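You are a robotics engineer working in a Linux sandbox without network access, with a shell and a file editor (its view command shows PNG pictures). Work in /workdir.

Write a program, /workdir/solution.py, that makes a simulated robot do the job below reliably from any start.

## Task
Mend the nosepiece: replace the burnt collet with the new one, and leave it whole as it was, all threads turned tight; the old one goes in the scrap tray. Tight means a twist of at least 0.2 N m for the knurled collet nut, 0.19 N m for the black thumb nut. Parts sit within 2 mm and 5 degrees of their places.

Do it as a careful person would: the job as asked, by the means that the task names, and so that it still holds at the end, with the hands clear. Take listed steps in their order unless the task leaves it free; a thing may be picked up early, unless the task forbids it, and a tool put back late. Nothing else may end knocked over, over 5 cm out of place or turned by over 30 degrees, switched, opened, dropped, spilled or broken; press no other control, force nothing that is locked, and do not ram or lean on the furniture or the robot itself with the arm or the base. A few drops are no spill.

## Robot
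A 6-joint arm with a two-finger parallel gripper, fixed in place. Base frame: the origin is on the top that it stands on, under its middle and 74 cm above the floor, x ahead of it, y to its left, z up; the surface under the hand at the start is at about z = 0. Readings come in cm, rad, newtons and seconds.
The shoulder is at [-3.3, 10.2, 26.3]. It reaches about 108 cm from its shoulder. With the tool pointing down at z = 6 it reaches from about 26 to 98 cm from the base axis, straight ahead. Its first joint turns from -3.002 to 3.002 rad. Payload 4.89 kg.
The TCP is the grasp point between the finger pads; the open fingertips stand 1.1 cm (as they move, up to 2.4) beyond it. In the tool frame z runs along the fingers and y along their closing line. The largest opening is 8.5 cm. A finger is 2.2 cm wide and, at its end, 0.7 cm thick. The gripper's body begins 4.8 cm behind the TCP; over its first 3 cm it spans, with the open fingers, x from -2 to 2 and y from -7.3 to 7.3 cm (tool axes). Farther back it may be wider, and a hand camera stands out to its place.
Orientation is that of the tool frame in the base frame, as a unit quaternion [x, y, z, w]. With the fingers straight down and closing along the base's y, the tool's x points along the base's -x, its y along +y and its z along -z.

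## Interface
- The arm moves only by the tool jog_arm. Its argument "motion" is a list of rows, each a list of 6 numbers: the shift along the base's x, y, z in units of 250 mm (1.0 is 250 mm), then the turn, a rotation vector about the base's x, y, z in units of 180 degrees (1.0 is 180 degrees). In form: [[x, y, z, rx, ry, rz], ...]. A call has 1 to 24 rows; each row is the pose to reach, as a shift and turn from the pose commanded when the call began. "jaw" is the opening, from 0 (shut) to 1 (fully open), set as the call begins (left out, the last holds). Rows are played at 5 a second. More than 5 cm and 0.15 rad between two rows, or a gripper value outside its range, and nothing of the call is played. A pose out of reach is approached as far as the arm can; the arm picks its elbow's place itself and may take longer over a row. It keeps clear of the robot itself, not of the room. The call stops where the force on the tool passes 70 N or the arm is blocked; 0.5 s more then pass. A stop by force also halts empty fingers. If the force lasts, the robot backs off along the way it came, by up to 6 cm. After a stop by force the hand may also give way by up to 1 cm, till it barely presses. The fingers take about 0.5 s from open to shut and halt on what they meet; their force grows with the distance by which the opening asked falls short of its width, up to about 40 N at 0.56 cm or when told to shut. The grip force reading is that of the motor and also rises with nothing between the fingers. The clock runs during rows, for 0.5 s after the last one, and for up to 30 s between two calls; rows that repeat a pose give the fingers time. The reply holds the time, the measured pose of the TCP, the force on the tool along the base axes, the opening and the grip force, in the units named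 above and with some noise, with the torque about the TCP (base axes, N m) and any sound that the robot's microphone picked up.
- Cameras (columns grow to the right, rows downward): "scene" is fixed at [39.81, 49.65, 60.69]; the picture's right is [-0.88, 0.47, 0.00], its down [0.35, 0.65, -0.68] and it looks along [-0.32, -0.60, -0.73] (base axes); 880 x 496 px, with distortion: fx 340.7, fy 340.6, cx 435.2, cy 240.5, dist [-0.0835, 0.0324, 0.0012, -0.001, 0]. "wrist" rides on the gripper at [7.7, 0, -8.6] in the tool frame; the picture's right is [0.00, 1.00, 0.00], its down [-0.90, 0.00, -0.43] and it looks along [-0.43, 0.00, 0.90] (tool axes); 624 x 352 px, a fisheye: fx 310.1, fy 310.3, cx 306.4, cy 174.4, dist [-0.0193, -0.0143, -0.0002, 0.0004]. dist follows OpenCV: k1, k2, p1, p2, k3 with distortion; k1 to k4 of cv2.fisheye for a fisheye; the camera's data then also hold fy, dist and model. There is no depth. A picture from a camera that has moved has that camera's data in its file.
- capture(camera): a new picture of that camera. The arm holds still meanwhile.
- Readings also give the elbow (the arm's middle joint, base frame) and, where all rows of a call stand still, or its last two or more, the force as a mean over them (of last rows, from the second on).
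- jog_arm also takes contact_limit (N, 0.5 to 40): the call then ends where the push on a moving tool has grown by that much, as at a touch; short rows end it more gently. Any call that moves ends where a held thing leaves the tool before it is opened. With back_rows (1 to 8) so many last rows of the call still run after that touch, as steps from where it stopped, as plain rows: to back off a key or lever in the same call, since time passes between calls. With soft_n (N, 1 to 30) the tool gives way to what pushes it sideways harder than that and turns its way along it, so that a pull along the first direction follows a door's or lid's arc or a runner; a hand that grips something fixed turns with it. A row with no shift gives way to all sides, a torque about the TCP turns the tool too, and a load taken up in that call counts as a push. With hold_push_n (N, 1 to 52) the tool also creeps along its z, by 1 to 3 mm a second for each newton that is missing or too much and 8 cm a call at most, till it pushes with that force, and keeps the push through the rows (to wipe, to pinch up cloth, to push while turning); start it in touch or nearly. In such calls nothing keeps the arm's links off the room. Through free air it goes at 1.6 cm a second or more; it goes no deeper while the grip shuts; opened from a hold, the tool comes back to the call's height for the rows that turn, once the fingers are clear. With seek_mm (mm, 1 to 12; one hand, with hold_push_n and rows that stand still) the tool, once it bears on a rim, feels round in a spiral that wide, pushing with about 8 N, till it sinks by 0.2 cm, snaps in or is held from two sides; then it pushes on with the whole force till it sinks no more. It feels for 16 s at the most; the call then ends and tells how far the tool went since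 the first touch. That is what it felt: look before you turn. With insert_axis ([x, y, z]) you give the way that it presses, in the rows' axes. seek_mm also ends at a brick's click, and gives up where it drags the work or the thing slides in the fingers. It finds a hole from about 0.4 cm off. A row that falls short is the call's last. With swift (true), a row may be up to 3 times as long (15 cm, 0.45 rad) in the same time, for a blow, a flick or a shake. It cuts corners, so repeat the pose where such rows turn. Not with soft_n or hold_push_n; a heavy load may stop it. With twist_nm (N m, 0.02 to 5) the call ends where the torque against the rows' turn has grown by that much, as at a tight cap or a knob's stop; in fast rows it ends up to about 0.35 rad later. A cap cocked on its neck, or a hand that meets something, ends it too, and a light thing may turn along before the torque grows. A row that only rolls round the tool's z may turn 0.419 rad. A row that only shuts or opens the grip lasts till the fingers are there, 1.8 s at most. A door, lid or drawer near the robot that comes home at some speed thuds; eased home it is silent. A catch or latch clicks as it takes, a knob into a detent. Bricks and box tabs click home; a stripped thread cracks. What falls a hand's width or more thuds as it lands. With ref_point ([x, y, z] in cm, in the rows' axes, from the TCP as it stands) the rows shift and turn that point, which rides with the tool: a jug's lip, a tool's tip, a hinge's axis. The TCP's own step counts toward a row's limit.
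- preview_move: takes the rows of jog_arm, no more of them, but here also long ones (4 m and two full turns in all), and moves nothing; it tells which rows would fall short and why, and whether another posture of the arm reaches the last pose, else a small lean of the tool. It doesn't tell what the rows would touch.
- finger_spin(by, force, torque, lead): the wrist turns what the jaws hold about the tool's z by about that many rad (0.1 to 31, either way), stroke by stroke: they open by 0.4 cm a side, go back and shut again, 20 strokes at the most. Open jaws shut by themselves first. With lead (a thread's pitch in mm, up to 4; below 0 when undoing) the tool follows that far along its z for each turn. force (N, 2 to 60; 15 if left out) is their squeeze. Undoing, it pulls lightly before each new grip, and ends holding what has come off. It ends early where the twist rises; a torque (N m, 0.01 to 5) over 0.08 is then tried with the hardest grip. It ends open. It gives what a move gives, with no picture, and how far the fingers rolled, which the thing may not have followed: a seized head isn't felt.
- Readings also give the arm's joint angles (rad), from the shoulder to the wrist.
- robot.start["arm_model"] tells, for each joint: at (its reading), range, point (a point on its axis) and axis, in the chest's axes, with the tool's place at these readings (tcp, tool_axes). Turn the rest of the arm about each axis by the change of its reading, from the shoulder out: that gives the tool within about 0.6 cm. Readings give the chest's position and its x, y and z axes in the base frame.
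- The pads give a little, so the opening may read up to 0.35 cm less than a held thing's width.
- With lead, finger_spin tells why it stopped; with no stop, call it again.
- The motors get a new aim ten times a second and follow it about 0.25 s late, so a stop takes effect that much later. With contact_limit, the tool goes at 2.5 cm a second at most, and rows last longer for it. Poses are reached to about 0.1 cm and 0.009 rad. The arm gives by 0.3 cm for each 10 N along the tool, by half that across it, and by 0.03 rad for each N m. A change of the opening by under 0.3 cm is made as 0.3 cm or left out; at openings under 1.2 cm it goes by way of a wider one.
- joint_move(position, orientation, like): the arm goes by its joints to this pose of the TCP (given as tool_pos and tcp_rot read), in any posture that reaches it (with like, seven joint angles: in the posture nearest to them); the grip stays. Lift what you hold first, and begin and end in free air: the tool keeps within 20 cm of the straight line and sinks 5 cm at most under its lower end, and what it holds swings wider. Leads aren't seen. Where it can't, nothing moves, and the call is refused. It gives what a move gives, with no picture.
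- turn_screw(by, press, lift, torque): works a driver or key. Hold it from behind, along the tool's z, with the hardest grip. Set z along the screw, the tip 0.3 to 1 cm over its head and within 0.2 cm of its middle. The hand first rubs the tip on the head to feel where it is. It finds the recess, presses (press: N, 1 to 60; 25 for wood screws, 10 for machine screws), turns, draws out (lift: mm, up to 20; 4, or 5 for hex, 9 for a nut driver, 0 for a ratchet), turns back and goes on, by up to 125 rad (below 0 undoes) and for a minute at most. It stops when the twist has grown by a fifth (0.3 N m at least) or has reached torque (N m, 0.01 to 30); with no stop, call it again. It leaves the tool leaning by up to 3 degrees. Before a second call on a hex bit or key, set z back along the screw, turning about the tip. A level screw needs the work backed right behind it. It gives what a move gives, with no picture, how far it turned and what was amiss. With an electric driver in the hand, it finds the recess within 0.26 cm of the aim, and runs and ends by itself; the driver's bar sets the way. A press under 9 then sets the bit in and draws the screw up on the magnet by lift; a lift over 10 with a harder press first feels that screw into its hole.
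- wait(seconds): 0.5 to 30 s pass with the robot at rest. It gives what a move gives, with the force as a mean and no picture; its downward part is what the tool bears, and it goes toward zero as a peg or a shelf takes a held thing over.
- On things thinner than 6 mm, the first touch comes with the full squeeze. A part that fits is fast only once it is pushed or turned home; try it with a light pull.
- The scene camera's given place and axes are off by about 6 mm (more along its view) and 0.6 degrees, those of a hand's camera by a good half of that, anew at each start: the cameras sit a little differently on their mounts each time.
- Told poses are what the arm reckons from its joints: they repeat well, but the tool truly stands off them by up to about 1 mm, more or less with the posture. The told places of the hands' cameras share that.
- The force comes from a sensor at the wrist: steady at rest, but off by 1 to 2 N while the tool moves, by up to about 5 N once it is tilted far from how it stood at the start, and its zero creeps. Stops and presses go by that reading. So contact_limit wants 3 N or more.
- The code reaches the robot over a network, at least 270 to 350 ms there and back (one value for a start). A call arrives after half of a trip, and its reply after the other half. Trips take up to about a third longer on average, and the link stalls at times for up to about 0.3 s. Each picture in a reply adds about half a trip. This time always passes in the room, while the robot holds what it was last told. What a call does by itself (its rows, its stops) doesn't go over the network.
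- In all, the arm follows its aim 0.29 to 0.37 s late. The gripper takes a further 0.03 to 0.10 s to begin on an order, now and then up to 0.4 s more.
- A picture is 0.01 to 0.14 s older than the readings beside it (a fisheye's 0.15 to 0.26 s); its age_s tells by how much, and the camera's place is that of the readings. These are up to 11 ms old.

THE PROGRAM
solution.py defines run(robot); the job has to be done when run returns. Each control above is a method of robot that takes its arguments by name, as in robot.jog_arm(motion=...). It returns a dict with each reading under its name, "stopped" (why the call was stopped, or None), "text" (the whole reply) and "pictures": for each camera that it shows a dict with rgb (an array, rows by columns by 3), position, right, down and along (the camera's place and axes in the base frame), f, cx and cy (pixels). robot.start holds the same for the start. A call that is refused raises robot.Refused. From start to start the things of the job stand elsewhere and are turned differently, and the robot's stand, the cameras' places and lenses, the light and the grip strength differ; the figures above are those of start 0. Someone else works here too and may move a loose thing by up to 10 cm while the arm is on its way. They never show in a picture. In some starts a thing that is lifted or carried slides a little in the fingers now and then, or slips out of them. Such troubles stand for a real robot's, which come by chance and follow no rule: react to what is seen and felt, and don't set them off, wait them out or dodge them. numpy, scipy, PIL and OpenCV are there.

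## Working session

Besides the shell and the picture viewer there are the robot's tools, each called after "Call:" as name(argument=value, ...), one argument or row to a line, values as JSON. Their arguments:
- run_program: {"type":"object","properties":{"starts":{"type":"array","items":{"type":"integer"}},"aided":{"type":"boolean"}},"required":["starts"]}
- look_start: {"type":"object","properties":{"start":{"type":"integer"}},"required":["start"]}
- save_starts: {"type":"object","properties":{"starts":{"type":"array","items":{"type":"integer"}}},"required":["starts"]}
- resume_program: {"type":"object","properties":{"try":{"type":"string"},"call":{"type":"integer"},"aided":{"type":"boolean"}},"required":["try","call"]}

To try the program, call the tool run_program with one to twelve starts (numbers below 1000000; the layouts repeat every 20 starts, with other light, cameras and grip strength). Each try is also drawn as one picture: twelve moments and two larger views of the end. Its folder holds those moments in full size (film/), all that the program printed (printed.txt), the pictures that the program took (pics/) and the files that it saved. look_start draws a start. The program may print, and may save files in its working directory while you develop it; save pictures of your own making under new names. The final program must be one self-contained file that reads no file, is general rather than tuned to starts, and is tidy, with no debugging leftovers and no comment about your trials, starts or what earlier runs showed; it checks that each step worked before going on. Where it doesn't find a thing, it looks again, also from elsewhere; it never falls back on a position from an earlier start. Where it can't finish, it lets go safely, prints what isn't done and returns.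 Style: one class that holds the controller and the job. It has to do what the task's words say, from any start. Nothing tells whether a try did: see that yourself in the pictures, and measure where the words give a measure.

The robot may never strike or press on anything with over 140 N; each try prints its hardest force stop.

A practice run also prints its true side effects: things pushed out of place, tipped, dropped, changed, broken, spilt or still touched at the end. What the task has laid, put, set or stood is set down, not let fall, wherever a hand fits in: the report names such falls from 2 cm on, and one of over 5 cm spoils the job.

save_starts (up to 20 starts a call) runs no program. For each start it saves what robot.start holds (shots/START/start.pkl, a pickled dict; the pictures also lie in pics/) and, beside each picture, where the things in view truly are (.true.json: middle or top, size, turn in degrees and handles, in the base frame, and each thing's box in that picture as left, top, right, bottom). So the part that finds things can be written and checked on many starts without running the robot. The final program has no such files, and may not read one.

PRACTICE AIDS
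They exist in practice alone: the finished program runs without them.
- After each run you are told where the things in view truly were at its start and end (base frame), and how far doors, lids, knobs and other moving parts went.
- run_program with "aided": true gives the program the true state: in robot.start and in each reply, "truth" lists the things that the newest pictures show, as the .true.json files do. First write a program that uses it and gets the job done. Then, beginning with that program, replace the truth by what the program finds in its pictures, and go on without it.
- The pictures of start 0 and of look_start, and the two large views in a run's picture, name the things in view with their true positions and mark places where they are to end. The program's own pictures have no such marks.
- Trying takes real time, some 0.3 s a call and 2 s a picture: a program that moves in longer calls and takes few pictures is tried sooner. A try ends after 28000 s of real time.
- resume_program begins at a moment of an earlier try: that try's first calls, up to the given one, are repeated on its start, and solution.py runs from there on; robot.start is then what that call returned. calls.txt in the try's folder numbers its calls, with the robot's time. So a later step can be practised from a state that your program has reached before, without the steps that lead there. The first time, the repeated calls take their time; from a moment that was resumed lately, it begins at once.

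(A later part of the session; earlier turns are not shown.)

```bash
cd /workdir && sed -n 1,480p src/c_job.py
```

```text
# ---------------------------------------------------------------- the things of the job

STANDING = [np.eye(3), rotation([np.pi, 0, 0])]
LYING = [rotation(UP * yaw) @ rotation([0, np.pi / 2, 0]) for yaw in all_round(10)]
FLAT = [rotation(UP * yaw) for yaw in all_round(24)[:12]]
FOOT_TURNS = [flat @ turn for flat in FLAT for turn in STANDING] + LYING
NUDGES = [np.zeros(3)] + [heading(angle + 9 * radius) * radius for radius, count in ((0.07, 6), (0.15, 9))
                          for angle in all_round(count)]


def make_thing(name, shape, paint, turns=FLAT, **more):
    """A thing to look for. pose is None while it is lost, and last is the place to search from."""
    return SimpleNamespace(name=name, shape=shape, paint=paint, turns=turns, pose=None, last=None, **more)


def make_part(name, shape, paint, seat, width, band, pinch, rim, caught, lead=0.0, shoulder=-9.0):
    """A part of the nosepiece, its own z upwards from its underside.

    seat is its place on the stand. It is gripped width wide on a band of heights, the fingertips at
    pinch and clear of a shoulder. Lowered onto the stand off its axis, it meets a rim at that height;
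    it is in once it is lower than caught. lead is the pitch of its thread.
    """
    return make_thing(name, shape, paint, FOOT_TURNS if shape is FOOT else STANDING + LYING, seat=seat, width=width,
                      band=band, pinch=pinch, rim=rim, caught=caught, lead=lead, shoulder=shoulder,
                      mounted=False, misses=[])


def tilt_of(pose):
    return angle_between(pose[:3, 2], UP)


def pitch_of(grip):
    """How far a part's axis is off pointing back along the tool; grip is its pose in the tool frame."""
    return angle_between(grip[:3, 2], -UP)


def upward_of(grip):
    """The direction in the tool frame to turn upwards when the part is set down, as near upright as can be."""
    pitch = pitch_of(grip)
    lean = next(pitch - tilt for tilt in (0, np.pi / 2, np.pi) if pitch - tilt < LEAN_LIMIT)
    return rotation(unit(swing(-UP, grip[:3, 2])) * lean) @ -UP


class Mender:
    """The controller and the job.

    A step that goes wrong and can be taken again raises InterruptedError; one that can't, RuntimeError.
    """

    def __init__(self, robot):
        self.robot, self.state = robot, robot.start
        self.mount, self.bench = np.eye(4), None
        self.stand = self.map_centre = self.ground = self.inland = None
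        self.held = self.grip = self.held_width = None
        self.rest_force = 0.0
        self.thumb_nuts = [make_part(f"{side} thumb nut", THUMB_NUT, "black", (x, 0, 7.5), 2.6, (1.1, 2.2), 0.75,
                                     rim=8.23, caught=8.6, lead=0.125) for side, x in (("left", -4.8), ("right", 4.8))]
        self.foot = make_part("foot", FOOT, "metal", (0, 0, 6.6), 3.4, (0.05, 0.85), 0.15, rim=8.23, caught=7.0)
        self.collet_nut = make_part("collet nut", COLLET_NUT, "brass", (0, 0, 4.2), 3.0, (0.1, 1.65), 0.45,
                                    rim=7.6, caught=4.9, lead=0.15)
        self.burnt, self.new = (make_part(name, COLLET, paint, (0, 0, 3.6), 1.2, (1.9, 3.95), 2.2,
                                          rim=5.03, caught=4.0, shoulder=1.85)
                                for name, paint in (("burnt collet", "burnt"), ("new collet", "copper")))
        self.tray, self.holder = make_thing("scrap tray", TRAY, "red"), make_thing("collet holder", HOLDER, "white")
        self.assembly = [*self.thumb_nuts, self.foot, self.collet_nut, self.burnt]

    # ------------------------------------------------------------ moving

    @property
    def tool(self):
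        return frame(self.state["tool_pos"], Rotation.from_quat(self.state["tcp_rot"]).as_matrix())

    @property
    def wrist(self):
        return self.state["joint angles"][-1]

    @property
    def force(self):
        return self.state.get("mean force", self.state["contact_force"])[2]

    def wrist_at(self, pose):
        """The last joint's angle with the tool at a pose."""
        def roll(tool):
            outward = np.subtract(*arm_joints(tool)[:2])
            return np.arctan2(outward @ tool[:3, 1], -outward @ tool[:3, 0])
        return wrapped(self.wrist + roll(pose) - roll(self.tool))

    def can_take(self, pose):
        return abs(self.wrist_at(pose)) < WRIST_LIMIT and within_reach(pose)

    def upright_tool(self, position, wrist):
        """The pose that points straight down at a position, with the last joint at an angle."""
        return frame(position, attitude(self.wrist_at(frame(position, POINTING_DOWN)) - wrist))

    def jog(self, rows, **options):
        """Play rows (cm and rad); tells whether they ran to their end."""
        motion = (np.array(rows, float) / [25, 25, 25, np.pi, np.pi, np.pi]).tolist()
        self.state = self.robot.jog_arm(motion=motion, **options)
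        if self.held and self.state["gripper_width"] < 0.5 * self.held_width:
            part, self.held = self.held, None
            part.pose, part.last, part.mounted = None, self.tool[:3, 3], False
            raise InterruptedError(f"the {part.name} slipped out of the fingers")
        return not self.state["stopped"]

    def follow(self, poses, **options):
        origin = self.tool
        for first in range(0, len(poses), 20):
            chunk = poses[first:first + 20]
            turns = Rotation.from_matrix([pose[:3, :3] @ origin[:3, :3].T for pose in chunk]).as_rotvec()
            if not self.jog(np.c_[[pose[:3, 3] - origin[:3, 3] for pose in chunk], turns], **options):
                return False
            origin = chunk[-1]
        return True

    def path(self, start, goal, step=3.5):
        """Poses from start to goal, turning the way round that the last joint allows."""
        (yaw, lean), (end_yaw, end_lean) = yaw_and_lean(start), yaw_and_lean(goal)
        unwound = self.wrist_at(start) - self.wrist_at(goal)
        turn, shift = unwound + wrapped(end_yaw - yaw - unwound), goal[:3, 3] - start[:3, 3]
        count = int(max(norm(shift) / step, (abs(turn) + norm(end_lean - lean)) / 0.14)) + 1
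        return [frame(start[:3, 3] + share * shift, attitude(yaw + share * turn, lean + share * (end_lean - lean)))
                for share in np.arange(1, count + 1) / count]

    def move(self, goal):
        if not self.follow(self.path(self.tool, goal) + [goal]):
            raise InterruptedError(f"the arm was stopped: {self.state['stopped']}")

    def settle(self, goal):
        """Move to a pose and correct what is left over."""
        for _ in range(4):
            self.move(goal)
            error = inv(goal) @ self.tool
            if norm(error[:2, 3]) < 0.025 and Rotation.from_matrix(error[:3, :3]).magnitude() < 0.005:
                return
        if norm(error[:3, 3]) > 0.5:
            raise InterruptedError("the arm fell short of its aim")

    def feel(self, rise, limit, step=0.2):
        """Move straight up or down till the force grows by limit; tells whether it did."""
        return not self.follow(self.path(self.tool, raised(self.tool, rise), step), contact_limit=limit)

    def shift(self, rise):
        """Raise the commanded pose and hold it long enough to read the force."""
        self.jog([[0, 0, rise, 0, 0, 0]] * 3)

    def roll(self, angle, lead=0.0, step=0.41, **options):
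        """Turn the upright tool about its axis, anticlockwise from above, rising by lead for each turn."""
        count = int(abs(angle) / step) + 1
        shares = [*np.arange(1, count + 1) / count, 1, 1]
        return self.jog([[0, 0, share * angle * lead / (2 * np.pi), 0, 0, share * angle] for share in shares],
                        **options)

    def set_opening(self, width):
        self.jog([np.zeros(6)], jaw=min(1.0, width / FULL_OPENING))

    def close_on(self, part, width):
        self.set_opening(0.0)
        if abs(self.state["gripper_width"] - width) > 0.45:
            self.set_opening(width + 1.2)
            part.mounted = False
            raise InterruptedError(f"the fingers did not close on the {part.name}")

    def hold(self, part, grip):
        self.held, self.grip, self.held_width = part, grip, self.state["gripper_width"]

    def release(self):
        part, self.held = self.held, None
        part.pose = self.tool @ self.grip
        self.set_opening(self.held_width + 1.1)

    # ------------------------------------------------------------ keeping clear

    def things(self, without=None):
        """Shapes and poses of all known things that aren't in the hand."""
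        return [(STAND, self.stand)] + [
            (thing.shape, thing.pose) for thing in (*self.assembly, self.new, self.tray, self.holder)
            if thing.pose is not None and thing is not without and thing is not self.held]

    def cells(self, points):
        """Columns and rows of points in the maps."""
        index = (points[..., :2] - self.map_centre[:2] + MAP_SPAN) / MAP_CELL
        return index.round().clip(0, 2 * MAP_SPAN / MAP_CELL).astype(np.int32)

    def at(self, chart, points):
        cells = self.cells(points)
        return chart[cells[..., 1], cells[..., 0]]

    def terrain(self, margin, without=None):
        """A map of the height of everything on the bench, widened by a margin."""
        heights = np.zeros_like(self.ground)
        solids = [moved(pose, corners) for shape, pose in self.things(without) for _, corners in shape.solids]
        for corners in sorted(solids, key=lambda points: points[:, 2].max()):
            cv2.fillConvexPoly(heights, cv2.convexHull(self.cells(corners)), float(corners[:, 2].max()))
        size = 2 * round(margin / MAP_CELL) + 1
        return cv2.dilate(np.maximum(heights, self.ground), cv2.getStructuringElement(cv2.MORPH_ELLIPSE, (size, size)))

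    def intrusion(self, terrain, tool, points, gap):
        """How much points that ride with the tool come closer to the terrain than a gap."""
        points = moved(tool, points)
        return (self.at(terrain, points) + gap - points[:, 2]).clip(0, 1).sum()

    def outline(self):
        """The hand and what it holds, as points in the tool frame."""
        points = hand_points(self.state["gripper_width"])
        return np.vstack([points, moved(self.grip, self.held.shape.edges[::3, :3])]) if self.held else points

    def travel(self, goal):
        """Go up, across and down to a pose, high enough to pass over everything."""
        start, terrain, points = self.tool, self.terrain(1.2).clip(3.8), self.outline()
        height = min(start[2, 3], goal[2, 3])
        while True:
            ends = [raised(pose, max(0.0, height - pose[2, 3])) for pose in (start, goal)]
            across = [ends[0], *self.path(*ends)]
            if height > SURVEY_HEIGHT or not any(self.intrusion(terrain, pose, points, 0.8) for pose in across):
                break
            height += 1.0
        if not self.follow(self.path(start, ends[0]) + across[1:] + self.path(ends[1], goal) + [goal]):
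            raise InterruptedError(f"the arm was stopped: {self.state['stopped']}")

    def clear_above(self, pose):
        """The pose, raised as far as it takes to clear everything."""
        terrain, points = self.terrain(1.2).clip(3.8), self.outline()
        while pose[2, 3] < SURVEY_HEIGHT and self.intrusion(terrain, pose, points, 0.8):
            pose = raised(pose, 0.5)
        return pose

    def crowding(self, terrain, tool, points, gap):
        """The intrusion of the hand's points and, where the hand leans, of the arm."""
        leaning = tool[2, 2] > -0.95
        return self.intrusion(terrain, tool, np.vstack([points, arm_points(tool)]) if leaning else points, gap)

    # ------------------------------------------------------------ looking

    def shoot(self):
        """A picture from the hand, and what stands in its way."""
        picture = self.robot.capture(camera="wrist")["pictures"]["wrist"]
        return picture, [moved(self.tool, points) for points in finger_blocks(self.state["gripper_width"])]

    def view(self, shot):
        return make_view(shot[0], self.mount, self.bench, shot[1])

    def viewpoint(self, spot, height, wrist, offset):
        """A tool pose over a spot, moved by an offset towards the camera's side and then into reach."""
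        pose = self.upright_tool([spot[0], spot[1], height], wrist)
        position = pose[:3, 3] + offset * pose[:3, 0]
        while not within_reach(frame(position, POINTING_DOWN)):
            position += heading(bearing(position)) * np.sign(60 - norm(position[:2]))
        return self.upright_tool(position, wrist)

    def circle_round(self, spot, height, offset, count=3):
        """Pictures of a spot from all round."""
        if not self.held:
            self.move(self.clear_above(self.tool))
            self.set_opening(6.0)
        wrists, shots = all_round(count) - np.pi * (1 - 1 / count), []
        for wrist in wrists[::-1] if self.wrist > 0 else wrists:
            self.travel(self.clear_above(self.viewpoint(spot, height, wrist, offset)))
            shots.append(self.shoot())
        return shots

    def find_stand(self):
        """Go over the likeliest places in turn till the hand camera makes out the stand."""
        grid = ground_grid(np.zeros(3), 100, 1.0, 0.8)
        untried = abs(norm(grid[..., :2], axis=2) - 65) < 33
        evidence, picture = np.zeros(untried.shape), self.robot.start["pictures"]["scene"]
        whole = joined([(STAND, np.eye(4))] + [(part.shape, frame(part.seat)) for part in self.assembly])
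        self.move(raised(self.tool, max(0.0, SURVEY_HEIGHT + 2 - self.tool[2, 3])))
        for _ in range(8):
            view = make_view(picture, np.eye(4), bench_colour(picture, np.eye(4), np.zeros(3), 100, 0.2))
            evidence = np.maximum(evidence, stand_evidence(view, grid))
            place = grid[untried][evidence[untried].argmax()]
            untried &= norm(grid - place, axis=2) > 12
            self.move(self.viewpoint(place, SURVEY_HEIGHT + 2, 0.0, 4.0))
            shot = self.shoot()
            self.bench = bench_colour(shot[0], self.mount, place, 30, 0.7)
            view = self.view(shot)
            rough = [pose for _, pose in guesses([view], STAND, "teal", FLAT, place, 25, cell=0.5)[:6]]
            poses = [pose @ frame([0, -0.3, 0], UP * yaw) @ frame([0, 0.3, 0]) for pose in rough for yaw in (0, np.pi)]
            score, self.stand = best_fit([view], whole, None, poses, (1, 1, 0.6, 0, 0, 0.15))
            if score > GOOD_FIT:
                self.stand[2, 3] = 0.0
                return whole, shot
            evidence = np.maximum(evidence, stand_evidence(view, grid))
            picture = self.robot.capture(camera="scene")["pictures"]["scene"]
        raise RuntimeError("the nosepiece is nowhere to be seen")

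    def calibrate(self, whole, shots, reaches):
        """Fit the stand's pose and the camera's mount together."""
        self.stand, correction = adjust([self.view(shot) for shot in shots], whole, self.stand,
                                        (1, 1, 0.1, 0.001, 0.001, 0.1), reaches,
                                        mount_spread=(0.35, 0.35, 0.6, 0.007, 0.007, 0.007))
        self.mount = self.mount @ correction
        for part in self.assembly:
            part.pose, part.mounted = self.seat(part), True

    def map_ground(self, views):
        """Carve the space over the bench: wherever a view shows bench behind a point, nothing stands."""
        def bare(points):
            return np.max([sample(paint_map(view, "bench"), project(view, points)) for view in views], 0) > 0.5

        grid = ground_grid(self.map_centre, MAP_SPAN, 0.5)
        bench = cv2.morphologyEx(bare(grid).astype(np.uint8), cv2.MORPH_CLOSE, np.ones((2, 2)))
        _, labels, sizes, _ = cv2.connectedComponentsWithStats(bench)
        top = cv2.convexHull(cv2.findNonZero((labels == 1 + sizes[1:, cv2.CC_STAT_AREA].argmax()).astype(np.uint8)))
        top = cv2.fillConvexPoly(np.zeros_like(bench), top, 1)
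        seen = np.max([sample(view.clear, project(view, grid)) for view in views], 0) > 0.9
        behind = moved(inv(self.stand), grid)[..., 1] > 0
        self.ground = np.zeros((round(2 * MAP_SPAN / MAP_CELL) + 1,) * 2, np.float32)
        blocked = seen & (bench == 0) & ~bare(grid) & ((top > 0) | behind) & (self.at(self.terrain(0.9), grid) == 0)
        heights = np.zeros(blocked.shape, np.float32)
        for height in np.arange(1.0, SURVEY_HEIGHT - 3):
            heights[blocked] = height
            blocked[blocked] = ~bare(grid[blocked] + height * UP)
        self.ground, self.inland = (cv2.resize(chart, self.ground.shape, interpolation=cv2.INTER_NEAREST)
                                    for chart in (heights, 0.5 * cv2.distanceTransform(top, cv2.DIST_L2, 3)))

    def survey(self):
        """Find the stand, calibrate the hand camera on it, and map what stands round it."""
        whole, shot = self.find_stand()
        shots, self.map_centre = [shot], self.stand[:3, 3].copy()
        for wrist in all_round(4) - 0.75 * np.pi:
            self.move(self.viewpoint(self.map_centre, SURVEY_HEIGHT, wrist, 9.0))
            shots.append(self.shoot())
        self.calibrate(whole, shots, (10, 8, 6, 4, 3, 2))
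        self.bench = np.median([bench_colour(picture, self.mount, self.map_centre, 25, 0.8) for picture, _ in shots], 0)
        views = [self.view(shot) for shot in shots]
        self.map_ground(views)
        for thing in (self.tray, self.holder, self.new):
            thing.pose = next(iter(self.sightings(thing, views, self.map_centre, 40)), None)
        self.map_ground(views)
        shots += self.circle_round(self.map_centre, 14.0, 0.0, count=4)
        self.calibrate(whole, shots, (5, 4, 3, 2, 2))
        views = [self.view(shot) for shot in shots]
        if agreement(views, whole, self.stand) < GOOD_FIT:
            raise RuntimeError("the nosepiece could not be measured")
        self.map_ground(views)

    def seat(self, part):
        return self.stand @ frame(part.seat)

    def could_lie(self, points):
        """Which of the points are over the open bench; tall things such as the leaflet bear lookalikes."""
        return ((self.at(cv2.dilate(self.ground, np.ones((9, 9))), points) < 12) & (self.at(self.inland, points) > 0)
                & (moved(inv(self.stand), points)[..., 1] < 28))

    def rough_poses(self, thing, views, centre, span):
        """Poses at which the thing's colour shows and no known thing accounts for it, best first."""
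        def allowed(points):
            return self.could_lie(points) & (norm(points - self.map_centre, axis=-1) > 9 * (thing.turns is FLAT))

        if thing.turns is FLAT:
            return [pose for _, pose in guesses(views, thing.shape, thing.paint, FLAT, centre, span, allowed, cell=0.5)]
        others = joined([(shape, pose) for shape, pose in self.things(thing) if shape is not TRAY and shape is not HOLDER])
        masked = [SimpleNamespace(**{**vars(view), "clear": view.clear.copy()}) for view in views]
        for view, whole in zip(masked, views):
            view.paints = {thing.paint: paint_map(whole, thing.paint)}
            for _, corners in others.solids[1:]:
                cv2.fillConvexPoly(view.clear, cv2.convexHull(project(view, corners).round().astype(np.int32)), 0)
        found = guesses(masked, thing.shape, thing.paint, thing.turns, centre, span, allowed, levels=(0.0, 1.0, 2.5))
        return [pose for value, pose in found if value > 0.05]

    def identify(self, thing, views, poses):
        """The score and pose of the best fit that rests on something, starting from each of the poses."""
        screen, support = joined(self.things(thing)), self.terrain(0.8, thing)
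        spread = (1, 1, 0, 0, 0, 0.2) if thing.turns is FLAT else (0.5, 0.5, 0.4, 0.3, 0.3, 0.3)

        def rests(pose):
            points = moved(pose, thing.shape.edges[:, :3])
            return (self.could_lie(points.mean(0)) and points[:, 2].min() > -0.5
                    and (points[:, 2] - self.at(support, points)).min() < 0.6)

        score, pose = best_fit(views, thing.shape, thing.paint, poses, spread, screen, rests)
        if pose is not None and abs(pose[2, 2]) > 0.997 and thing.turns is not FLAT:
            basis = frame(middle_of(thing.shape, pose))
            pose = basis @ frame(turn=swing(pose[:3, 2], UP * pose[2, 2])) @ inv(basis) @ pose
            pose = adjust(views, thing.shape, pose, (0.3, 0.3, 0.2, 0, 0, 0.1), (3, 2, 2), screen=screen)[0]
        return score, pose

    def sightings(self, thing, views, centre, span):
        """Poses at which views from afar may show the thing, best first."""
        groups = {}
        for pose in self.rough_poses(thing, views, centre, span):
            spot = tuple(middle_of(thing.shape, pose)[:2])
            groups.setdefault(next((key for key in groups if norm(np.subtract(key, spot)) < 3), spot), []).append(pose)
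        starts = [poses[:16] for poses in list(groups.values())[:5]] + [self.near_seat(thing, centre, span)]
        fits = [self.identify(thing, views, poses) for poses in starts]
        return [pose for score, pose in sorted(fits, key=lambda fit: -fit[0]) if score > 0.7 * GOOD_FIT]

    def near_seat(self, thing, centre, span):
        """The poses of a part on its seat and just over it, if that is within a span of a centre."""
        if thing.turns is FLAT or norm(self.seat(thing)[:2, 3] - centre[:2]) > span:
            return []
        return [raised(self.seat(thing), height) for height in (0.0, 0.6)]

    def inspect(self, thing, pose):
        """Look closely round a pose; tells whether the thing is there, and notes its true pose."""
        spot = middle_of(thing.shape, pose)
        height = 14.0 if thing is self.tray or thing is self.foot else 9.0
        views = [self.view(shot) for shot in self.circle_round(spot, height + pose[2, 3] * 0.7, 2.0)]
        poses = [pose] + self.near_seat(thing, spot, 6) + self.rough_poses(thing, views, spot, 6)[:36]
        score, found = self.identify(thing, views, poses)
        if score < GOOD_FIT:
            return False
        thing.pose = found
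        if thing is not self.tray:
            offset = found[:3, 3] - self.seat(thing)[:3, 3]
            thing.mounted = norm(offset[:2]) < 0.35 and -0.3 < offset[2] < 1.2 and tilt_of(found) < 0.1
        return True

    def locate(self, thing):
        """Find a thing: where it was last, else wherever wider views from several places suggest."""
        if thing.pose is not None:
            pose, thing.last, thing.pose = thing.pose, thing.pose[:3, 3], None
            if self.inspect(thing, pose):
                return
        places = moved(self.stand, [[0, -3, 0], [0, -22, 0], [-22, -12, 0], [22, -12, 0], [-20, 10, 0], [20, 10, 0]])
        for place in places if thing.last is None else [thing.last, *places]:
            views = [self.view(shot) for shot in self.circle_round(place, 20.0, 2.0)]
            if any(self.inspect(thing, pose) for pose in self.sightings(thing, views, place, 32)[:3]):
                return
        raise RuntimeError(f"the {thing.name} is nowhere to be seen")

    def still_there(self, thing):
        """Whether a picture from where the hand is shows the thing at its noted pose."""
        view, screen = self.view(self.shoot()), joined(self.things(thing))
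        pose = adjust([view], thing.shape, thing.pose, (0.3, 0.3, 0, 0, 0, 0.05), (7, 4, 2), screen=screen)[0]
        shift = norm(middle_of(thing.shape, pose) - middle_of(thing.shape, thing.pose))
        return shift < 0.3 and agreement([view], thing.shape, pose, thing.paint, screen) > 0.7 * GOOD_FIT

    def measure_grip(self):
        """See how the held part sits in the fingers now; gives the view."""
        view, part, tool = self.view(self.shoot()), self.held, self.tool
        basis, fits = tool @ frame(UP * (tip_length(self.held_width) - 0.7)), []
        for x, z, pitch in ((0, 0, 0), (0.3, 0, 0), (-0.3, 0, 0), (0, 0.3, 0), (0, 0, 0.2), (0, 0, -0.2)):
            pose = basis @ frame([x, 0, z], [0, pitch, 0]) @ inv(basis) @ tool @ self.grip
            pose = adjust([view], part.shape, pose, (0.2, 0, 0.1, 0, 0.08, 0), (7, 4, 3, 2, 2), basis)[0]
            fits.append((agreement([view], part.shape, pose, part.paint), pose))
        score, pose = max(fits, key=lambda fit: fit[0])
        before = agreement([view], part.shape, tool @ self.grip, part.paint)
        if score > GOOD_FIT and score > before + 0.08:
            self.grip = inv(tool) @ pose
        return view

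    # ------------------------------------------------------------ picking up and setting down

    def ways_to_grip(self, part):
        """Tool orientations for a loose part, each with its width and a line that the pads should cover."""
        axis, middle = part.pose[:3, 2], middle_of(part.shape, part.pose)
        band = moved(part.pose, np.outer(np.linspace(*part.band, 15), UP))
        if part is self.foot:
            grips = [(part.pose[:3, 1], part.width, band)]
        elif abs(axis[2]) > 0.95:
            grips = [(unit(np.cross(axis, heading(yaw))), part.width, band) for yaw in all_round(24)[:12]]
        else:
            grips = [(unit(np.cross(UP, axis)), part.width, band),
                     (axis, part.shape.corners[:, 2].max(), middle + np.outer(np.linspace(-0.4, 0.4, 15), UP))]
        for closing, width, line in grips:
            plumb = unit(closing * closing[2] - UP)
            aligned = np.arctan2(np.cross(plumb, -axis) @ closing, plumb @ -axis) if line is band else 0.0
            for lean in {0.0, aligned if abs(aligned) < np.pi / 4 else 0.0, np.pi / 4, -np.pi / 4}:
                pointing = rotation(closing * lean) @ plumb
                if angle_between(pointing, -UP) < LEAN_LIMIT:
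                    for side in (closing, -closing):
                        yield np.c_[np.cross(side, pointing), side, pointing], width, line

    def grasps(self, part):
        """Tool poses and widths that would hold a loose part, each with its merit; best is to get it upright."""
        deepest = np.mean(part.band) - part.pinch
        for turn, width, line in self.ways_to_grip(part):
            tip, pads = tip_length(width), np.vstack(finger_blocks(width)[::4])
            rough = frame(line.mean(0) - tip * turn[:, 2], turn)
            if not self.can_take(rough):
                continue
            pitch, upward = pitch_of(inv(rough) @ part.pose), upward_of(inv(rough) @ part.pose)
            merit = 0.1 * turn[2, 0] - 2 * pitch - 0.03 * abs(self.wrist_at(rough)) - (width != part.width)
            for short, aside in block((0, -0.9, 0), (1.35, 0.9, 0), 0.16)[::2, :2]:
                tool = rough @ frame([aside, 0, deepest - short])
                grip, under = inv(tool) @ part.pose, moved(inv(tool), line)
                cover = np.mean((abs(under[:, 0]) < 1.05) & (under[:, 2] < tip - 0.08)) * norm(line[-1] - line[0])
                drop = max(0.0, (moved(grip, part.shape.corners) @ upward).min() + 0.1 - (pads @ upward).min())
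```

```bash
cd /workdir && sed -n 481,1100p src/c_job.py
```

```text
                near = moved(inv(grip), pads)
                on_shoulder = width == part.width and (near[norm(near[:, :2], axis=1) < 0.9, 2] < part.shoulder).any()
                if cover > 0.45 and drop < 0.5 and not on_shoulder:
                    yield merit + 0.8 * min(cover, 1.0) - 0.3 * (short + abs(aside) + drop), tool, width

    def plan_grasp(self, part):
        """The best grasp that touches nothing else and hasn't missed before."""
        tight, roomy = self.terrain(0.15, part), self.terrain(1.0, part)
        best = (-np.inf, None, None)
        for merit, tool, width in sorted(self.grasps(part), key=lambda grasp: -grasp[0]):
            if merit < best[0]:
                break
            points = np.vstack([*finger_blocks(width)[::4], hand_points(width + 1.1)])
            touching = self.crowding(tight, tool, points, 0.1)
            merit -= 4 * np.log1p(10 * touching) + 0.1 * np.log1p(self.crowding(roomy, tool, points, 0.1))
            merit -= 2 * sum(norm(tool[:3, 3] - miss[:3, 3]) < 1.5 and abs(tool[:3, 1] @ miss[:3, 1]) > 0.9
                             and tool[:3, 2] @ miss[:3, 2] > 0.9 for miss in part.misses)
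            if touching < 20 and merit > best[0]:
                best = merit, tool, width
        if best[1] is None:
            raise RuntimeError(f"the {part.name} lies where it can't be gripped")
        return best[1:]

    def pick(self, part):
        """Take up a loose part where it was just seen."""
        tool, width = self.plan_grasp(part)
        self.set_opening(width + 1.1)
        above = self.clear_above(tool)
        self.travel(above)
        self.settle(above)
        if not self.still_there(part):
            raise InterruptedError(f"the {part.name} has moved")
        part.misses.append(tool)
        if self.feel(tool[2, 3] - self.tool[2, 3], 5, step=0.5):
            raise InterruptedError(f"the hand met something on its way to the {part.name}")
        self.settle(tool)
        if not self.still_there(part):
            raise InterruptedError(f"the {part.name} has moved")
        grip = inv(self.tool) @ part.pose
        grip[1, 3] = (inv(tool) @ part.pose)[1, 3]
        self.close_on(part, width)
        self.hold(part, grip)
        part.misses.clear()
        self.feel(1.5, 20, step=0.5)

    def resting_tool(self, spot, terrain):
        """A tool pose that rests the held part on a spot and keeps clear of the terrain, or None.

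        A part that is laid on its side gets room at its top end for the grasp that will stand it up.
        """
        part, points, tools = self.held, hand_points(self.held_width + 1.1), []
        level = rotation(swing(upward_of(self.grip), -UP))
        for yaw in all_round(24) + bearing(self.stand[:3, 0]):
            pose = resting(part.shape, attitude(yaw) @ level @ self.grip[:3, :3], spot)
            tool = pose @ inv(self.grip)
            tool = raised(tool, max(0.0, spot[2] - moved(tool, finger_blocks(self.held_width)[0])[:, 2].min()))
            needed, top = [tool], pose[:3, 2]
            if abs(top[2]) < 0.5 and part is not self.burnt:
                turn = attitude(bearing(top) + np.pi, np.cross(UP, top) * np.pi / 4)
                needed.append(frame(spot + 3 * UP + 2 * top, turn))
            if self.can_take(tool) and all(within_reach(need) and not self.crowding(terrain, need, points, -0.3)
                                           for need in needed):
                tools.append(tool)
        return min(tools, key=lambda tool: abs(self.wrist_at(tool)), default=None)

    def free_spots(self):
        """Spots before the stand with room for the held part, the nearest first."""
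        terrain = self.terrain(1.0)
        room = cv2.distanceTransform((terrain == 0).astype(np.uint8), cv2.DIST_L2, 3) * MAP_CELL
        spots = moved(self.stand, block((-21, -30, 0), (21, -9, 0), 1.5)[::2]) * [1, 1, 0]
        spots = spots[self.at(self.inland, spots) > 8]
        for gap in (4.0, 2.5, 1.0):
            for spot in spots[np.argsort(norm(spots - self.seat(self.held)[:3, 3], axis=1))]:
                tool = self.resting_tool(spot, terrain) if self.at(room, spot) > gap else None
                if tool is not None and self.at(room, moved(tool @ self.grip, self.held.shape.corners)).min() > gap:
                    yield spot, tool

    def set_down(self, tool):
        """Lower the held part till it stands, and let go; tells whether it got there."""
        self.move(raised(tool, 2.0))
        self.feel(-2.8, 4, step=0.3)
        arrived = self.tool[2, 3] < tool[2, 3] + 0.7
        if arrived:
            self.release()
        self.move(self.clear_above(raised(tool, 3.0)))
        return arrived

    def park(self, part):
        """Set the held part down on a bare piece of the bench."""
        for attempt in range(5):
            spot, tool = next(self.free_spots(), (None, None))
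            if spot is None:
                break
            self.travel(self.clear_above(raised(tool, 7.0)))
            view = self.measure_grip()
            tool = self.resting_tool(spot, self.terrain(1.0))
            if tool is None:
                continue
            patch = spot + block((-3, -3, 0), (3, 3, 0), 0.4)[::2]
            pixels = project(view, patch[~hidden(joined([(part.shape, self.tool @ self.grip)]), patch, view.pose[:3, 3])])
            clutter = sum(sample(paint_map(view, paint), pixels).sum() for paint in ("black", "copper", "brass", "red"))
            if clutter < 12 or attempt > 2:
                self.travel(self.clear_above(tool))
                if self.set_down(tool):
                    return
            cv2.circle(self.ground, self.cells(spot).tolist(), round(2 / MAP_CELL), 0.05, -1)
        raise RuntimeError(f"there is no room to set the {part.name} down")

    # ------------------------------------------------------------ work at the stand

    def axial_grip(self, part):
        """The part's pose in the tool frame when it is gripped upright on its axis."""
        return frame(UP * (tip_length(part.width) + part.pinch), POINTING_DOWN)

    def regrip(self, nut, wrist):
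        """Open, wind the wrist to an angle over the nut's axis, and close again."""
        self.set_opening(nut.width + 1.0)
        self.roll(self.wrist - wrist)
        seated = (self.seat(nut) @ inv(self.axial_grip(nut)))[:3, 3]
        self.move(frame([*seated[:2], max(self.tool[2, 3], seated[2] - 0.2)], attitude(yaw_and_lean(self.tool)[0])))
        self.rest_force, rest_torque = self.force, self.state["wrist_torque"][2]
        self.close_on(nut, nut.width)
        return rest_torque

    def comes_free(self):
        """Try the gripped nut with a light pull; the hand stays up if it follows."""
        pull = 0.3 + 0.03 * np.clip(self.force - self.rest_force, -5, 10)
        self.shift(pull)
        if self.force - self.rest_force > -2.5:
            return True
        self.shift(-0.3)
        return False

    def take_off(self, part):
        """Grip a part on the stand, undo its thread if it has one, and lift it clear."""
        tool = frame([*self.seat(part)[:2, 3], part.pose[2, 3]], self.stand[:3, :3]) @ inv(self.axial_grip(part))
        if abs(self.wrist_at(tool)) > np.pi / 2:
            tool = tool @ frame(turn=UP * np.pi)
        self.move(self.clear_above(self.tool))
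        self.set_opening(part.width + 1.1)
        self.travel(self.clear_above(tool))
        self.settle(self.clear_above(tool))
        if self.feel(tool[2, 3] - self.tool[2, 3], 6, step=0.5):
            part.mounted = False
            raise InterruptedError(f"the hand met something on its way to the {part.name}")
        self.settle(tool)
        if part.lead:
            for _ in range(10):
                self.regrip(part, WRIST_LIMIT)
                self.roll(self.wrist + WRIST_LIMIT, part.lead)
                if self.comes_free():
                    break
            self.hold(part, self.axial_grip(part))
        else:
            grip = inv(self.tool) @ part.pose
            self.close_on(part, part.width)
            self.hold(part, grip)
        part.mounted = False
        if self.feel(part.rim + 0.6 - (self.tool @ self.grip)[2, 3], 20, step=0.4):
            self.release()
            raise InterruptedError(f"the {part.name} did not come off")

    def take(self, part):
        if not self.held:
            (self.take_off if part.mounted else self.pick)(part)

    def take_upright(self, part):
        """Get a part into the fingers, upright; one that lies or stands on its head is turned first."""
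        for _ in range(7):
            self.take(part)
            if pitch_of(self.grip) < 0.12:
                return
            self.park(part)
            self.locate(part)
        raise RuntimeError(f"the {part.name} could not be set upright")

    def over_seat(self, part, nudge, height):
        """The tool pose that holds the part upright over its seat, its underside at a height."""
        level, seat = rotation(swing(self.grip[:3, 2], -UP)), self.seat(part)
        spot = np.r_[seat[:2, 3], height] + nudge
        if part.lead:
            turns = [self.upright_tool(spot, -WRIST_LIMIT)[:3, :3] @ level]
        else:
            yaw = bearing(seat[:3, 0]) - bearing(POINTING_DOWN @ level @ self.grip[:3, 0]) * (part is self.foot)
            turns = [attitude(yaw + half) @ level for half in (0, np.pi)]
        tools = [frame(spot, turn @ self.grip[:3, :3]) @ inv(self.grip) for turn in turns]
        return min(tools, key=lambda tool: abs(self.wrist_at(tool)))

    def gauge_grip(self, part):
        """Touch the held part on the stand's rim to tell how far along the camera's line of sight it sits."""
        tool = self.over_seat(part, NUDGES[0], part.rim + 0.8)
        self.move(frame(0.75 * tool[:3, 1]) @ tool)
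        if self.feel(-1.5, 4):
            sight = self.grip[:3, 3] - CAMERA
            self.grip = frame(sight / sight[2] * ((self.tool @ self.grip)[2, 3] - part.rim)) @ self.grip
        self.move(raised(self.tool, 0.8))

    def lower_onto_seat(self, part):
        """Lower the held part onto the stand, trying spots round its seat; yields each time that it goes in."""
        self.travel(self.clear_above(self.over_seat(part, NUDGES[0], part.rim + 1.0)))
        for attempt, nudge in enumerate(NUDGES):
            if attempt % 4 == 0:
                self.move(self.over_seat(part, nudge, part.rim + 0.8))
                before = self.grip
                self.measure_grip()
                if pitch_of(self.grip) > 0.2:
                    break
                if attempt or self.grip is not before:
                    self.gauge_grip(part)
            self.settle(self.over_seat(part, nudge, part.rim + 0.45))
            self.rest_force = self.force
            for limit in (5, 8):
                self.feel(part.seat[2] - 0.5 - (self.tool @ self.grip)[2, 3], limit)
                height = (self.tool @ self.grip)[2, 3]
                if height < part.caught or height > part.rim - 0.4:
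                    break
            if height < part.caught:
                yield
            self.feel(part.rim + 0.45 - (self.tool @ self.grip)[2, 3], 25, step=0.4)
        self.park(part)
        raise InterruptedError(f"the {part.name} would not go on")

    def is_seated(self, part):
        return not self.held and norm(part.pose[:3, 3] - self.seat(part)[:3, 3]) < 0.2 and tilt_of(part.pose) < 0.05

    def check_seated(self, part):
        self.move(self.clear_above(self.tool))
        part.pose = self.seat(part)
        self.locate(part)
        if not self.is_seated(part):
            raise InterruptedError(f"the {part.name} does not sit in its place")

    def start_thread(self, nut):
        """Press the held nut on lightly and give it a first turn about the thread; tells whether it caught."""
        self.shift(-0.15)
        axis, start = frame(self.seat(nut)[:3, 3]), self.tool
        angles = -np.arange(0.13, WRIST_LIMIT - self.wrist, 0.13)
        poses = [axis @ frame(UP * angle * nut.lead / (2 * np.pi), UP * angle) @ inv(axis) @ start for angle in angles]
        if self.follow(poses + poses[-1:] * 2, twist_nm=0.15):
            return not self.comes_free()
        self.move(start)
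        return False

    def tighten(self, nut):
        """Turn a snug nut on in small steps; gives the greatest twist that it took."""
        rest_torque, peak = self.regrip(nut, 0.0), 0.0
        for _ in range(20):
            self.roll(-0.04)
            peak = max(peak, self.state["wrist_torque"][2] - rest_torque)
            if peak > TORQUE_AIM:
                break
        return peak

    # ------------------------------------------------------------ the job

    def set_aside(self, part):
        """Get a part off the stand and onto the bench."""
        if self.held or (abs(moved(inv(self.stand), moved(part.pose, part.shape.corners)))[:, :2] < [11, 9]).all(1).any():
            self.take(part)
            self.park(part)

    def in_tray(self, part):
        return (abs(moved(inv(self.tray.pose), middle_of(part.shape, part.pose))) < [6.0, 4.5, 2.8]).all()

    def scrap(self, part):
        """Set a part down in the scrap tray, unless it is there."""
        self.locate(self.tray)
        if not self.held and self.in_tray(part):
            return
        self.take(part)
        tool = self.resting_tool(moved(self.tray.pose, 0.4 * UP), self.terrain(0.3))
        if tool is None:
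            self.park(part)
            raise InterruptedError(f"the {part.name} has to be gripped anew")
        self.travel(self.clear_above(raised(tool, 8.0)))
        if not (self.still_there(self.tray) and self.set_down(tool)):
            raise InterruptedError("the scrap tray has moved")
        self.locate(part)
        if not self.in_tray(part):
            raise InterruptedError(f"the {part.name} is not in the tray")

    def put_on(self, part):
        """Put the collet or the foot in its place, unless it is there."""
        if not self.is_seated(part):
            self.take_upright(part)
            next(self.lower_onto_seat(part))
            self.shift(-0.2)
            self.shift(0.2)
            self.release()
            self.check_seated(part)

    def screw_on(self, nut):
        """Start a nut on its thread, run it down and turn it tight."""
        self.take_upright(nut)
        next(True for _ in self.lower_onto_seat(nut) if self.start_thread(nut))
        self.release()
        torque = 0.0
        for _ in range(12):
            self.regrip(nut, -WRIST_LIMIT)
            if not self.roll(self.wrist - WRIST_LIMIT, nut.lead, twist_nm=0.12):
                torque = self.tighten(nut)
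                if torque > TORQUE_LEAST:
                    break
        self.set_opening(nut.width + 1.1)
        self.check_seated(nut)
        if torque < TORQUE_LEAST:
            raise RuntimeError(f"the {nut.name} could not be turned tight")

    def handle(self, part, step):
        """Do a step with a part, looking for it and beginning again where something goes wrong."""
        for _ in range(12):
            try:
                if not (self.held or part.mounted):
                    self.locate(part)
                return step(part)
            except InterruptedError as trouble:
                print(f"Trying again: {trouble}.")
        raise RuntimeError(f"the {part.name} could not be handled")

    def let_go(self):
        """Set down what is held, and take the hand clear."""
        try:
            if self.held:
                self.park(self.held)
        except (InterruptedError, RuntimeError, self.robot.Refused):
            if self.held:
                self.feel(-self.tool[2, 3], 4, step=0.5)
                self.release()
        self.feel(max(0.1, 25 - self.tool[2, 3]), 20, step=2.0)

    def run(self):
        steps = [(f"take the {part.name} off", part, self.set_aside) for part in self.assembly[:-1]]
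        steps += [("put the burnt collet in the scrap tray", self.burnt, self.scrap),
                  ("put the new collet in", self.new, self.put_on),
                  ("screw the collet nut on", self.collet_nut, self.screw_on),
                  ("put the foot on", self.foot, self.put_on)]
        steps += [(f"screw the {nut.name} on", nut, self.screw_on) for nut in self.thumb_nuts]
        steps += [("see that the burnt collet is still in the tray", self.burnt, self.scrap)]
        try:
            self.survey()
            while steps:
                self.handle(*steps[0][1:])
                print(f"Done: {steps.pop(0)[0]}.")
        except (InterruptedError, RuntimeError, self.robot.Refused) as trouble:
            print(f"Stopped: {trouble}. Not done: {'; '.join(step[0] for step in steps)}.")
        self.let_go()


def run(robot):
    Mender(robot).run()
```

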